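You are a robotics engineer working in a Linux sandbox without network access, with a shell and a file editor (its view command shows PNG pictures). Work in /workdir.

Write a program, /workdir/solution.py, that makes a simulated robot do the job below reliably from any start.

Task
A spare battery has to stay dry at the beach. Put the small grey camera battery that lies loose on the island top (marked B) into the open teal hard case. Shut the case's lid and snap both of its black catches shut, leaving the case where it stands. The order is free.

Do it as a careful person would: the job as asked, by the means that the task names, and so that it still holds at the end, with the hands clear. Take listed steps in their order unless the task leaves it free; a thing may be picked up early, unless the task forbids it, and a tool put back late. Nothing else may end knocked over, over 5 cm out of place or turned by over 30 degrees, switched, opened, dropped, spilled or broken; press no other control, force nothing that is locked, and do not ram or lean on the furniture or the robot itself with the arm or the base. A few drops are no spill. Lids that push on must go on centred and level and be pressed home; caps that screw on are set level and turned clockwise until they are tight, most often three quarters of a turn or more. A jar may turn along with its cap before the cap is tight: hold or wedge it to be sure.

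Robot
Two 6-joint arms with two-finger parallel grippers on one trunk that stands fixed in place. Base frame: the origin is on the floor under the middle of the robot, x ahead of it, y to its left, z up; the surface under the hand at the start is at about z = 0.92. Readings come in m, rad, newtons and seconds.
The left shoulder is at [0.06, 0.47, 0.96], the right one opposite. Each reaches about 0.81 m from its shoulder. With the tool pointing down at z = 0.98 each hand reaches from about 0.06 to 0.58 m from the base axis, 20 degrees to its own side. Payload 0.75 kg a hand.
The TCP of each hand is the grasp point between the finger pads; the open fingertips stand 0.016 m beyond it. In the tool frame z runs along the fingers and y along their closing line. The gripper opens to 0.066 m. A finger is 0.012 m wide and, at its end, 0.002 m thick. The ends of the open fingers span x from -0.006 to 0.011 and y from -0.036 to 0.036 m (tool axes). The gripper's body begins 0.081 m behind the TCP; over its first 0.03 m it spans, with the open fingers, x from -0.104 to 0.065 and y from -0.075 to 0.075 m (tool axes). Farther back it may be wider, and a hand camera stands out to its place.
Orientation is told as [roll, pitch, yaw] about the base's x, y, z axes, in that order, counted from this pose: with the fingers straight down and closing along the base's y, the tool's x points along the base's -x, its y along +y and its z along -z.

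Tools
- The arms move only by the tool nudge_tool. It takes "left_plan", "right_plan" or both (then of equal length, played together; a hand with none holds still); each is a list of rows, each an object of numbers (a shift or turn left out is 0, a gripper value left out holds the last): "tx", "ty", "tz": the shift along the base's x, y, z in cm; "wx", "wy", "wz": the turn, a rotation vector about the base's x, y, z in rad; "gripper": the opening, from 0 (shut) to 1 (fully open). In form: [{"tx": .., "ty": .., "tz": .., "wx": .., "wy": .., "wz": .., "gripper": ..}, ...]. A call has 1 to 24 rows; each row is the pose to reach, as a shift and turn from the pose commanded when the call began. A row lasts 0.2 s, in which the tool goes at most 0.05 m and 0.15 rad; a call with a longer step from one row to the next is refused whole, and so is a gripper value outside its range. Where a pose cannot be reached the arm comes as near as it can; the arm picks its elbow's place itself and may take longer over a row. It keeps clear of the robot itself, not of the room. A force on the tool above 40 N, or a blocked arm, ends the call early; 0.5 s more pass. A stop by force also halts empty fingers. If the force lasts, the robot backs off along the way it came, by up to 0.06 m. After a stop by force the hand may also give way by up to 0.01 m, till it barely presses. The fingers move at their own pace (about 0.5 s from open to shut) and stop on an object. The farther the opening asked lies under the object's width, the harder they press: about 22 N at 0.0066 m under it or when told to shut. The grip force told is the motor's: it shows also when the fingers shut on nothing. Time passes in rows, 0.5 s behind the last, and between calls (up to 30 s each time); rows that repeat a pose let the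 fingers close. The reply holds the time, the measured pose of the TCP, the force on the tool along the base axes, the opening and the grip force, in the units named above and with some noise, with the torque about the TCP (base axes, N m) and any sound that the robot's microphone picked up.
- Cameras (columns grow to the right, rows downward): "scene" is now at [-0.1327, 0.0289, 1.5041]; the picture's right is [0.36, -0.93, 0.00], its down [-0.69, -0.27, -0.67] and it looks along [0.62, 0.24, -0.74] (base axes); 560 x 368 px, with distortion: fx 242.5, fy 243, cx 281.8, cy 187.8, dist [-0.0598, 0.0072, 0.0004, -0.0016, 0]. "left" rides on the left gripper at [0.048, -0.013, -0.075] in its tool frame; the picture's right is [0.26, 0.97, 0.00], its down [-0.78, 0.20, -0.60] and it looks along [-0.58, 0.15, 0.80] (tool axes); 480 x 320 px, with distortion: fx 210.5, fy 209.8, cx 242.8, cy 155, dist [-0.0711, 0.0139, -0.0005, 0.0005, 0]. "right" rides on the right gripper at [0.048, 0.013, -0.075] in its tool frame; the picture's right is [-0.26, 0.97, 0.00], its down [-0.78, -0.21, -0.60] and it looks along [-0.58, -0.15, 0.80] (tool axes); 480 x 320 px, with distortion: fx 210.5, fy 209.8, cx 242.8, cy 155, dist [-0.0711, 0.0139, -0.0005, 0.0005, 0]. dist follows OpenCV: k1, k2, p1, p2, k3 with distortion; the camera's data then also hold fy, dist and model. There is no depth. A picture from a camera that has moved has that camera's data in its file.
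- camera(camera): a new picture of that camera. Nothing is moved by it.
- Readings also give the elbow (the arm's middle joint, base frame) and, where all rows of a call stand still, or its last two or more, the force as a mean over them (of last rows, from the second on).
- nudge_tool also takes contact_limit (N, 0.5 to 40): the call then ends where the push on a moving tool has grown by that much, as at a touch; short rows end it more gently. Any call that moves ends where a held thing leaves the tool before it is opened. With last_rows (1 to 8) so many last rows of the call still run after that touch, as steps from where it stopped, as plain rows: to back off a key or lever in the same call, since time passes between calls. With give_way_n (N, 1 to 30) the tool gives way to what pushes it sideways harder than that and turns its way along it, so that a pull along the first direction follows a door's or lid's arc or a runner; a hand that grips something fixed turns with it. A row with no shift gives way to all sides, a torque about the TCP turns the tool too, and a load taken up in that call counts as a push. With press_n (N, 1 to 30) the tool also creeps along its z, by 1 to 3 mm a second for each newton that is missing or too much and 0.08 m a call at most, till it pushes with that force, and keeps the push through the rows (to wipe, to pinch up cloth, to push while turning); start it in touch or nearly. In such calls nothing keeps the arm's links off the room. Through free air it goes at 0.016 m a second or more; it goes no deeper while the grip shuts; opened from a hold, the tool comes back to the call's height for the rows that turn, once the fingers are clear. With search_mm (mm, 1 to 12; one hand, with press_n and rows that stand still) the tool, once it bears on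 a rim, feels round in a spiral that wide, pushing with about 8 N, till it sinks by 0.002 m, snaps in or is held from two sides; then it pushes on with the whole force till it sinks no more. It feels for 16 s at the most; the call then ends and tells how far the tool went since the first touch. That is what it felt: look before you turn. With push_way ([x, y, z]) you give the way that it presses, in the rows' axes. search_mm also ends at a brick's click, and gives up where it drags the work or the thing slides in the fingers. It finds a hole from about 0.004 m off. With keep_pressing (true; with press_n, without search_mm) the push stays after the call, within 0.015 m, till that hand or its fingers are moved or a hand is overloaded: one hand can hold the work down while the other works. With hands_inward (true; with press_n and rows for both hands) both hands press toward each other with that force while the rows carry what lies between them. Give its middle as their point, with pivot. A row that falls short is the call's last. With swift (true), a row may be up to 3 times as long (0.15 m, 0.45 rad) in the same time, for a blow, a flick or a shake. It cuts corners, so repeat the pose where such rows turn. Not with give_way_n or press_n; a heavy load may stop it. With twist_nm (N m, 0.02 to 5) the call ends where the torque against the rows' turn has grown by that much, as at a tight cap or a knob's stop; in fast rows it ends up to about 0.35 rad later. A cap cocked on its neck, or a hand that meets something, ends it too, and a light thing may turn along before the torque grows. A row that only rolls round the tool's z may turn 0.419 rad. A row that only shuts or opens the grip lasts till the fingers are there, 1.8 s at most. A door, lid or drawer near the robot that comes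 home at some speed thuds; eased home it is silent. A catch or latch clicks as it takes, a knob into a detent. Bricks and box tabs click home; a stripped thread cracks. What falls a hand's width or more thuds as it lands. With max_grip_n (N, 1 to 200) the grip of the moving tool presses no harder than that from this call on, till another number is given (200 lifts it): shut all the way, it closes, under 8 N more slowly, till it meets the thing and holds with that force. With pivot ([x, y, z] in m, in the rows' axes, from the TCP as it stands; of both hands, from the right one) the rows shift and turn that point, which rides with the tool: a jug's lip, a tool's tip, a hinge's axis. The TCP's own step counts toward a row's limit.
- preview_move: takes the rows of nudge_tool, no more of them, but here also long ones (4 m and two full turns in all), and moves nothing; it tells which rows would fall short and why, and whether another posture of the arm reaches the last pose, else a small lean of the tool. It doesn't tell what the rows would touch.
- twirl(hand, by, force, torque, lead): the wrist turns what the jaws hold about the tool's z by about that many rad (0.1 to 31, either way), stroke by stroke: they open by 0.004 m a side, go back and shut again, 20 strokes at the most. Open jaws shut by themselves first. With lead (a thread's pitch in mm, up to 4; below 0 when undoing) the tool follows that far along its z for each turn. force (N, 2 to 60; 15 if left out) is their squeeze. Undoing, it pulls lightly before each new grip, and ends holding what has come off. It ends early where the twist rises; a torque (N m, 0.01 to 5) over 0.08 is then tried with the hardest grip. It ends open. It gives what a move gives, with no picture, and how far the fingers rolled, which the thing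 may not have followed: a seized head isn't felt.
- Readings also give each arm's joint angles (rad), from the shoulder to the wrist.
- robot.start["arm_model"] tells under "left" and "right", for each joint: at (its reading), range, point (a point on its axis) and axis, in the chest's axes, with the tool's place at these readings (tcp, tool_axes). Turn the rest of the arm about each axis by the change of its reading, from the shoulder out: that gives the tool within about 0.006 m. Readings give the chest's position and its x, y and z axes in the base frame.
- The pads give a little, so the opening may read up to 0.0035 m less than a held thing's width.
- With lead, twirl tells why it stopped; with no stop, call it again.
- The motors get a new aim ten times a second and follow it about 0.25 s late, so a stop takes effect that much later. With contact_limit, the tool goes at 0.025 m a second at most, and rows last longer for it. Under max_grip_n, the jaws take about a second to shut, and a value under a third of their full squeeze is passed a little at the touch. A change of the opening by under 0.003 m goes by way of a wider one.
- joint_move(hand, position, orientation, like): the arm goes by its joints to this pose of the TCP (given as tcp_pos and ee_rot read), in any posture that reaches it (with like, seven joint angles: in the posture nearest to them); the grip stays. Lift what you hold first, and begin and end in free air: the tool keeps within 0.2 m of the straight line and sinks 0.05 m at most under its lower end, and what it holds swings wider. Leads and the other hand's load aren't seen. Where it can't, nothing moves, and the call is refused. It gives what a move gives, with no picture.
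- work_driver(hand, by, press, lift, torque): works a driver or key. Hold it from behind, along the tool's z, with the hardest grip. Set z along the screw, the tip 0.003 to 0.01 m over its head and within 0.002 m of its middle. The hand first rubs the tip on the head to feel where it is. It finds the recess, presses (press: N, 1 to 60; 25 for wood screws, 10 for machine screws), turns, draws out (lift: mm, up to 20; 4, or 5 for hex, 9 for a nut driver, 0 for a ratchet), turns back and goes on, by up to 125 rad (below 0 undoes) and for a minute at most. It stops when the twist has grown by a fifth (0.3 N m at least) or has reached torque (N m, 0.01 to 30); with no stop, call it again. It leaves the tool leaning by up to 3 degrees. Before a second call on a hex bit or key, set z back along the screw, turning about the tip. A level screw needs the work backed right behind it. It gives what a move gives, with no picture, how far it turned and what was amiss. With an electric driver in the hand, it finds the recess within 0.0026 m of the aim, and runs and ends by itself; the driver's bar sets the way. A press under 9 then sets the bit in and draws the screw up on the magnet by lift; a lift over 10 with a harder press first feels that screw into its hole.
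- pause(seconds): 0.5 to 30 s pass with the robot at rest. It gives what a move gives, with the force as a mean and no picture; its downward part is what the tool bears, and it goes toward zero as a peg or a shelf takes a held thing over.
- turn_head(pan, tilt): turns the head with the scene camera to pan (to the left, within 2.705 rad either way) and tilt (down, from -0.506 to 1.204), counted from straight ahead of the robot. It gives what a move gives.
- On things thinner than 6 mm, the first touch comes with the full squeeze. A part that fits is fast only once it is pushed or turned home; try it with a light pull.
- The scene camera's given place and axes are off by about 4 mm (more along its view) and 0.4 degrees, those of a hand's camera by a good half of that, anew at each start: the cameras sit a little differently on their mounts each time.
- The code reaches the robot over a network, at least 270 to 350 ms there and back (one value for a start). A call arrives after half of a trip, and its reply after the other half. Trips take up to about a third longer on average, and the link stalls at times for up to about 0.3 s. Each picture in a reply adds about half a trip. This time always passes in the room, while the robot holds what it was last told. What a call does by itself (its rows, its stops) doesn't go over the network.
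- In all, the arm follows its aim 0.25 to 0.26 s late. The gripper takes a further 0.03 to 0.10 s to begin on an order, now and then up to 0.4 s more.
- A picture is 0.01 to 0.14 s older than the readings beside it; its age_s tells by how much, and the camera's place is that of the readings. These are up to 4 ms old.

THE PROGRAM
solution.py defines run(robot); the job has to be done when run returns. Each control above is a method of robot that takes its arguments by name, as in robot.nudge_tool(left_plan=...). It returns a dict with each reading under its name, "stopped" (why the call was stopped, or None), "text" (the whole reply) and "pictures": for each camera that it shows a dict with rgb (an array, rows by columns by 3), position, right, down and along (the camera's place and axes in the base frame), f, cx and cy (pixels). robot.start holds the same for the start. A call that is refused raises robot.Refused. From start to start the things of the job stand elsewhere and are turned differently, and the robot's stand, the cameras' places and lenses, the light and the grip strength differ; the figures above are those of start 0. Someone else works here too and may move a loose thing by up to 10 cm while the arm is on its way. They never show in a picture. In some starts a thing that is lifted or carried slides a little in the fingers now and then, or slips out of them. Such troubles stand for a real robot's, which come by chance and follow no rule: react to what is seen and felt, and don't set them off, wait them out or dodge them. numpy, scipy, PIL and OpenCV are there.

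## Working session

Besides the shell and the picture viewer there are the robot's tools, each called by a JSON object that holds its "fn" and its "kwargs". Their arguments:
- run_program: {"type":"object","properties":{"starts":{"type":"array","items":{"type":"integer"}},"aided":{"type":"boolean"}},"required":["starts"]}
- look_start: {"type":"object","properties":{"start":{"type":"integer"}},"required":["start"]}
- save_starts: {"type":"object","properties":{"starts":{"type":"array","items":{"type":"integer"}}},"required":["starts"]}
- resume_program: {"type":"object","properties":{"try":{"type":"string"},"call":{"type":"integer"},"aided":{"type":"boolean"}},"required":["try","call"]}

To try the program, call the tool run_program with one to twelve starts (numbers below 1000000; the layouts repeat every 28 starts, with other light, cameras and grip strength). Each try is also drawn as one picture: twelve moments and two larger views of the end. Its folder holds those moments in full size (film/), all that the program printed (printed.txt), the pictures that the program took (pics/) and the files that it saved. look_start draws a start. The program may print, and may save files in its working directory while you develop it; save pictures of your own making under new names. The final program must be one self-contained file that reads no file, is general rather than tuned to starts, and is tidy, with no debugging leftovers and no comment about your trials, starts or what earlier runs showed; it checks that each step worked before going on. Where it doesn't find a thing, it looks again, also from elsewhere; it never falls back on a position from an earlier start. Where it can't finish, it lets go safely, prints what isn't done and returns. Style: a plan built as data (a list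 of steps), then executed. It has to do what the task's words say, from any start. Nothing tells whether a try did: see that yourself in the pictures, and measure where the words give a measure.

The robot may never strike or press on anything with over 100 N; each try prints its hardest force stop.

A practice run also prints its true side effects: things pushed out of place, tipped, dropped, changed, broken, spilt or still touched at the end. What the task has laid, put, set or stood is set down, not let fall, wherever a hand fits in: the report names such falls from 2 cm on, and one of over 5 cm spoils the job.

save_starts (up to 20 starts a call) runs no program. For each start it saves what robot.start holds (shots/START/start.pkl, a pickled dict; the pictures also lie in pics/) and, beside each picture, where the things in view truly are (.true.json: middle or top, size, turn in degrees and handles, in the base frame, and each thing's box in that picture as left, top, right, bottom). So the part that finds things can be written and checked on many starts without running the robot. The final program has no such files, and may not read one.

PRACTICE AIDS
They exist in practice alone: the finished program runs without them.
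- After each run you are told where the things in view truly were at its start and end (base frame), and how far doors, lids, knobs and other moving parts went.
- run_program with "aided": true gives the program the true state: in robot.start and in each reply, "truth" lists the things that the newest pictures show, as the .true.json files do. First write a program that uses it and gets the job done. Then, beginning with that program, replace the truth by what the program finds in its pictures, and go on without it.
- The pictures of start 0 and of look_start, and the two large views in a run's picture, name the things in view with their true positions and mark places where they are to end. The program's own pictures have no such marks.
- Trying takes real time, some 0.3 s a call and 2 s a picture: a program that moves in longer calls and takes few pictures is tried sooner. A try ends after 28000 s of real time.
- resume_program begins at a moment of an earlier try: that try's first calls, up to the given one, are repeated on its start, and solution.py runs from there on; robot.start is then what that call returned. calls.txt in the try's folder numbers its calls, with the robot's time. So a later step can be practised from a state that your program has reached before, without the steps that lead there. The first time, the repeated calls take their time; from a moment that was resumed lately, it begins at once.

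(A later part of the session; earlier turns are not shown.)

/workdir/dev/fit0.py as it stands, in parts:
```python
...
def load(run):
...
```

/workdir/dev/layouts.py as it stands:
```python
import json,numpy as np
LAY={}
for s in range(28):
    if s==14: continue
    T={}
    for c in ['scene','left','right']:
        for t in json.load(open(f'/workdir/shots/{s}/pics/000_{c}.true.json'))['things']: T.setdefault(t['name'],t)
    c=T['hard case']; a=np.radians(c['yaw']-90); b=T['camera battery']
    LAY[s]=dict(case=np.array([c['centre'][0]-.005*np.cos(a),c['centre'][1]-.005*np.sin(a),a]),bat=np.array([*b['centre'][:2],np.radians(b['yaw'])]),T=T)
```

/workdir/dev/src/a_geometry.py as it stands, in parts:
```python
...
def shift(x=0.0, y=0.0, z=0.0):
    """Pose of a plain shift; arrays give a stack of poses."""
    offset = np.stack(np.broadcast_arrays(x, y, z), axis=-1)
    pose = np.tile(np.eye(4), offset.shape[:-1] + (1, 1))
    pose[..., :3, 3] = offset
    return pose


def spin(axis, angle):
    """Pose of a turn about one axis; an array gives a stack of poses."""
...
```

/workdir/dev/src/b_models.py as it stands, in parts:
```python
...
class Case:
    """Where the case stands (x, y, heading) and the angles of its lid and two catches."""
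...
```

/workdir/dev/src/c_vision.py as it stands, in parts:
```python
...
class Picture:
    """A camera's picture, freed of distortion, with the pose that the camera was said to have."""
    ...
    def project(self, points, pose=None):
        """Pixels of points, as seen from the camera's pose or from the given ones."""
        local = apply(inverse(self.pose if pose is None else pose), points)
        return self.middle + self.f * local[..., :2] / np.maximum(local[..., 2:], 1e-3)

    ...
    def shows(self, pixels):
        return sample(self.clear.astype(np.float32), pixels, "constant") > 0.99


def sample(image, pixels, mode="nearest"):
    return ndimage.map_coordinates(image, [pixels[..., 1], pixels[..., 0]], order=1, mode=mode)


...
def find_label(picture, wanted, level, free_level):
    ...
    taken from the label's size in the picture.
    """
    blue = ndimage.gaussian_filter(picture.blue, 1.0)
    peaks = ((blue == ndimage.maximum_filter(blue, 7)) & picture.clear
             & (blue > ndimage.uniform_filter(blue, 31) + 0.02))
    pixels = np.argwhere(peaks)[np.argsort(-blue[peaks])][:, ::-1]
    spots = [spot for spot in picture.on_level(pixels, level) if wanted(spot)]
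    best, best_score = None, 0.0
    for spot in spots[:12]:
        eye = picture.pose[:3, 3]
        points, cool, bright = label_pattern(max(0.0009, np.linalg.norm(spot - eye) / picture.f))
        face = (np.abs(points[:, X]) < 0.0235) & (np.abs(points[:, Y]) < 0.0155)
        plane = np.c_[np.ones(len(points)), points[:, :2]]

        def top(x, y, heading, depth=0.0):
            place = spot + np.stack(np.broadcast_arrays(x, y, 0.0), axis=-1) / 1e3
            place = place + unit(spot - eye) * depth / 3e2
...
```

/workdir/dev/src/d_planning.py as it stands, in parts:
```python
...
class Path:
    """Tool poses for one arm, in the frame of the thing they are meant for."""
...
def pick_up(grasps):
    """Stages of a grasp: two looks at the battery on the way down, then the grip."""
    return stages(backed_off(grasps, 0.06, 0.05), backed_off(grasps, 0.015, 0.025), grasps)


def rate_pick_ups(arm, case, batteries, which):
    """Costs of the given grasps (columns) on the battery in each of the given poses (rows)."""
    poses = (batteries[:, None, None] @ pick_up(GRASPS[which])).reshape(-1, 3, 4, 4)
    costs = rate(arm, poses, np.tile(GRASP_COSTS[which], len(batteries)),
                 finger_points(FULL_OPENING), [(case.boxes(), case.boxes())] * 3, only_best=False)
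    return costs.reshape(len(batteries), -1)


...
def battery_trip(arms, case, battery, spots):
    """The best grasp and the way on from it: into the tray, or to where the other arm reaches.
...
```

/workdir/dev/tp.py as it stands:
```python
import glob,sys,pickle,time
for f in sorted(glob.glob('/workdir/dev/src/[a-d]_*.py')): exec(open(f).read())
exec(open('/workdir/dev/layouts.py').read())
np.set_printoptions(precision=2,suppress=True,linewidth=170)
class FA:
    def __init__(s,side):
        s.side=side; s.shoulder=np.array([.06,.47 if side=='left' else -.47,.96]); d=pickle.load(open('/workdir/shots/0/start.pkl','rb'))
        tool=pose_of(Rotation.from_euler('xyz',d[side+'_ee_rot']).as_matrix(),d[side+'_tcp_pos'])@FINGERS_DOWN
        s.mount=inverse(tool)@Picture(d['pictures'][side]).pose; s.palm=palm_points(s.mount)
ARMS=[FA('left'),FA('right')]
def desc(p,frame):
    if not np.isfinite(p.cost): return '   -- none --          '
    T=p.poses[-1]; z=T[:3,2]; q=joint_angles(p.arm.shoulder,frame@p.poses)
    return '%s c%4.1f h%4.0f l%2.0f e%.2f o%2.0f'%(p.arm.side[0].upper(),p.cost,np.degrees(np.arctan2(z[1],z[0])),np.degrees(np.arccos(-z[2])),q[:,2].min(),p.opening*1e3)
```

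View /workdir/dev/m.png

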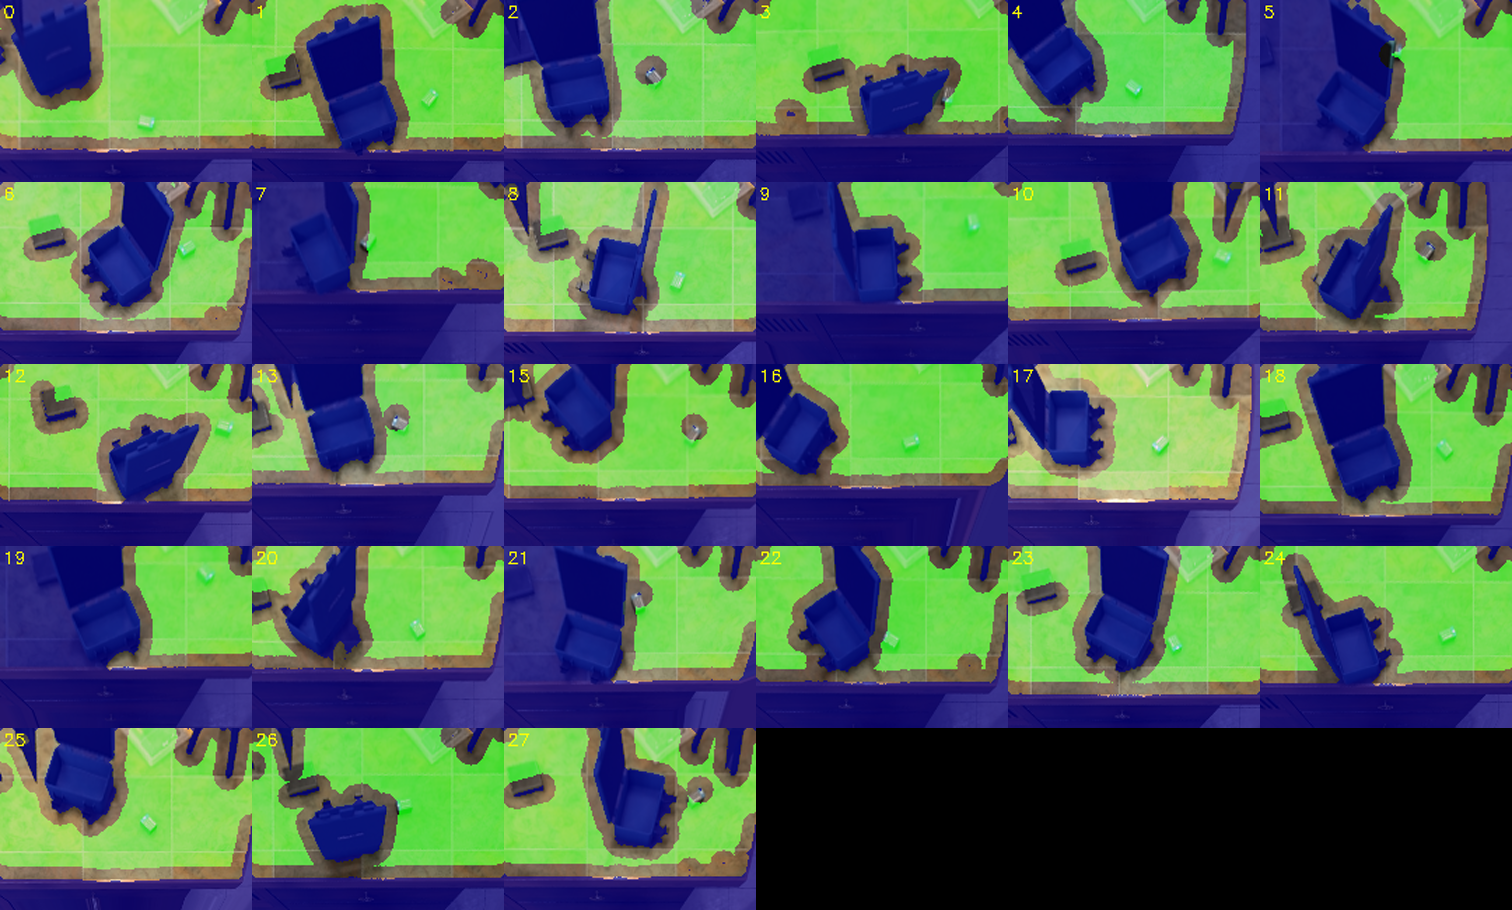

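```bash
cd /workdir && python3 - <<'E'
p='/workdir/dev/src/c_vision.py'; s=open(p).read()
s=s.rstrip('\n')+'''


def bare_spots(picture, battery):
    """Places on the table that look like the top round the battery, with room on all sides."""
    cell = 0.005
    x, y = np.mgrid[0.15:0.8:cell, -0.45:0.45:cell]
    points = np.stack([x, y, np.full_like(x, TABLE)], axis=-1)
    pixels = picture.project(points.reshape(-1, 3)).reshape(x.shape + (2,))
    red, green, blue = (sample(picture.rgb[..., k], pixels) for k in range(3))
    total, distance = red + green + blue + 30, np.hypot(x - battery[X], y - battery[Y])
    bare = picture.shows(pixels)
    around = bare & (distance > 0.06) & (distance < 0.15)
    for look, tolerance in (((red - green) / total, 0.07), (np.log(total), 0.6)):
        bare = bare & (np.abs(look - np.median(look[around])) < tolerance)
    labels = ndimage.label(ndimage.binary_opening(bare | (distance < 0.06), iterations=2))[0]
    room = cell * ndimage.distance_transform_edt(labels == labels.flat[distance.argmin()])
    return points[::4, ::4][room[::4, ::4] > 0.04]


'''
s=s.replace("for spot in spots[:12]:","for spot in spots[:40]:")
open(p,'w').write(s)
E
cat > /tmp/p2.py <<'E'
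exec(open('/workdir/dev/tp.py').read())
for s,l in LAY.items():
    t=time.time()
    d=pickle.load(open(f'shots/{s}/start.pkl','rb')); P=Picture(d['pictures']['scene'])
    case=Case(np.r_[l['case'],OPEN_LID,OPEN_CATCH,OPEN_CATCH])
    B=shift(*l['bat'][:2],TABLE+.009)@spin(Z,l['bat'][2])
    spots=bare_spots(P,l['bat'])
    far=np.max([np.linalg.norm(spots-a.shoulder,axis=1) for a in ARMS],axis=0); spots=spots[np.argsort(far)][np.sort(far)<.7][:40]
    txt='%2d n%d '%(s,len(spots))
    for leg in range(2):
        g,p,tray=battery_trip(ARMS,case,B,spots)
        if g is None: txt+=' NONE'; break
        c=rate_pick_ups(p.arm,case,B[None],[g])[0,0]
        txt+=' || pick '+desc(Path(p.arm,pick_up(GRASPS[g]),GRASP_WIDTHS[g],c),B)+' g%d'%(g//11)+(' TRAY ' if tray else ' spot ')+desc(p,case.pose if tray else np.eye(4))
        E=p.poses[-1]@inverse(GRASPS[g]); txt+=' t%2.0f'%np.degrees(np.arccos(min(1,E[2,2])))
        if tray: break
        B=shift(*E[:2,3],TABLE+.009)@spin(Z,np.arctan2(E[1,0],E[0,0])); txt+=str(B[:2,3])
    print(txt,'%.1f'%(time.time()-t))
E
python3 /tmp/p2.py
```

```text
 0 n40  || pick L c 0.8 h 180 l30 e0.84 o36 g0 TRAY L c 2.4 h-135 l15 e0.84 o52 t15 5.1
 1 n21  || pick R c 0.1 h 180 l10 e1.09 o36 g0 TRAY R c 0.7 h 180 l25 e0.97 o52 t15 0.5
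 2 n40  || pick R c 0.2 h 180 l20 e0.97 o36 g4 spot R c 0.3 h  45 l20 e1.06 o52 t 0[0.31 0.05] || pick L c 0.1 h  -0 l10 e1.01 o36 g4 TRAY L c 0.1 h-165 l10 e1.22 o52 t 0 2.9
 3 n7  || pick R c 0.1 h   0 l10 e1.38 o36 g0 TRAY R c 2.8 h  15 l10 e0.90 o52 t 0 4.4
 4 n40  || pick L c 1.9 h -90 l30 e1.00 o52 g6 TRAY L c 1.1 h 180 l15 e1.09 o66 t15 0.4
 5 n40  || pick R c 3.4 h -20 l50 e0.91 o36 g7 spot R c 1.2 h 115 l35 e1.56 o52 t15[ 0.31 -0.05] || pick L c 0.3 h 180 l20 e0.99 o36 g0 TRAY L c 0.3 h 180 l20 e1.50 o52 t 0 1.6
 6 n40  || pick R c 1.7 h 160 l40 e0.91 o36 g3 spot R c 1.5 h  40 l40 e0.98 o52 t 0[0.31 0.13] || pick L c 0.1 h   0 l10 e1.42 o36 g0 TRAY L c 1.3 h 180 l25 e0.84 o52 t15 4.0
 7 n31  || pick R c 4.2 h  90 l50 e0.87 o52 g2 spot R c 2.3 h  75 l35 e1.29 o66 t15[ 0.45 -0.03] || pick L c 1.3 h  -0 l40 e1.05 o36 g4 TRAY L c 0.5 h 180 l25 e1.35 o52 t15 1.0
 8 n28  || pick R c 0.3 h 180 l10 e1.15 o36 g0 spot R c 2.3 h 150 l10 e1.54 o52 t 0[ 0.31 -0.13] || pick L c 1.6 h  -0 l40 e0.92 o36 g4 TRAY L c 0.5 h 180 l25 e0.99 o52 t15 3.4
 9 n1  || pick R c 0.2 h   0 l20 e0.94 o36 g0 TRAY R c 2.4 h 180 l35 e0.85 o52 t15 1.0
10 n40  || pick R c 0.1 h  -0 l10 e1.19 o36 g4 TRAY R c 0.6 h 180 l25 e0.98 o52 t15 0.3
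11 n40  || pick R c 1.7 h-160 l30 e0.98 o36 g5 spot R c 0.9 h   5 l30 e1.54 o52 t 0[ 0.31 -0.05] || pick L c 0.4 h 180 l30 e1.00 o36 g0 TRAY L c 0.4 h 180 l30 e1.19 o52 t 0 2.5
12 n14  || pick R c 0.2 h   0 l20 e1.05 o36 g0 TRAY R c 4.0 h -30 l 5 e0.72 o52 t15 5.8
13 n27  || pick R c 0.6 h 180 l30 e0.89 o36 g0 spot R c 1.3 h -30 l30 e0.91 o52 t 0[ 0.41 -0.05] || pick L c 0.6 h 180 l30 e0.93 o36 g0 TRAY L c 0.5 h 180 l30 e0.94 o52 t 0 1.3
15 n40  || pick R c 0.5 h 180 l30 e1.16 o36 g4 spot R c 0.9 h  60 l30 e1.12 o52 t 0[0.35 0.07] || pick L c 0.1 h  -0 l10 e1.03 o36 g4 TRAY L c 0.8 h 180 l25 e0.90 o52 t15 2.6
16 n40  || pick R c 1.3 h -20 l30 e0.99 o36 g7 spot R c 0.4 h  70 l30 e0.98 o52 t 0[0.41 0.05] || pick L c 0.3 h 180 l20 e1.07 o36 g0 TRAY L c 0.1 h 180 l20 e1.13 o52 t 0 2.3
17 n40  || pick L c 3.6 h -20 l40 e0.71 o36 g3 TRAY L c 1.6 h 145 l25 e0.91 o52 t15 3.6
18 n34  || pick R c 0.2 h 180 l20 e1.44 o36 g4 TRAY R c 2.3 h 180 l35 e0.80 o52 t15 1.2
19 n5  || pick R c 1.4 h  -0 l40 e1.15 o36 g4 TRAY R c 6.5 h 180 l40 e0.60 o52 t 0 1.4
20 n40  || pick R c 0.2 h 180 l20 e1.22 o36 g4 spot R c 1.6 h 105 l20 e1.18 o52 t 0[ 0.41 -0.07] || pick L c 0.8 h  -0 l30 e0.87 o36 g4 TRAY L c 0.8 h-165 l15 e0.98 o52 t15 2.8
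21 n40  || pick R c 2.0 h-160 l40 e0.94 o36 g5 spot R c 0.6 h -10 l40 e1.30 o52 t 0[ 0.35 -0.03] || pick L c 0.4 h 180 l20 e0.92 o36 g0 TRAY L c 0.1 h 180 l20 e1.54 o52 t 0 1.3
22 n40  || pick R c 0.4 h 180 l30 e1.33 o36 g0 spot R c 0.6 h -15 l30 e1.05 o52 t 0[ 0.35 -0.01] || pick L c 0.3 h 180 l20 e0.93 o36 g0 TRAY L c 0.1 h 180 l20 e1.37 o52 t 0 1.6
23 n40  || pick R c 0.3 h  -0 l20 e1.47 o36 g4 spot R c 0.7 h -30 l20 e1.08 o52 t 0[ 0.31 -0.03] || pick L c 0.4 h  -0 l20 e1.04 o36 g4 TRAY L c 0.1 h 180 l20 e1.02 o52 t 0 2.7
24 n37  || pick R c 0.1 h   0 l10 e0.99 o36 g0 spot R c 2.8 h 135 l10 e1.29 o52 t 0[ 0.35 -0.09] || pick L c 0.5 h 180 l30 e0.92 o36 g4 TRAY L c 2.2 h  37 l 0 e0.97 o52 t30 5.7
25 n40  || pick L c 2.2 h  90 l40 e0.98 o52 g2 TRAY L c 1.5 h 180 l25 e0.84 o66 t15 2.2
26 n40  || pick R c 1.1 h 180 l40 e0.85 o36 g4 spot R c 2.5 h 150 l40 e1.42 o52 t 0[ 0.31 -0.11] || pick L c 1.3 h  -0 l40 e1.07 o36 g4 TRAY L c 1.1 h 180 l25 e0.86 o52 t15 4.5
27 n40  || pick R c 1.1 h-160 l20 e0.98 o36 g1 TRAY R c 1.0 h-175 l20 e0.78 o52 t 0 0.6
```

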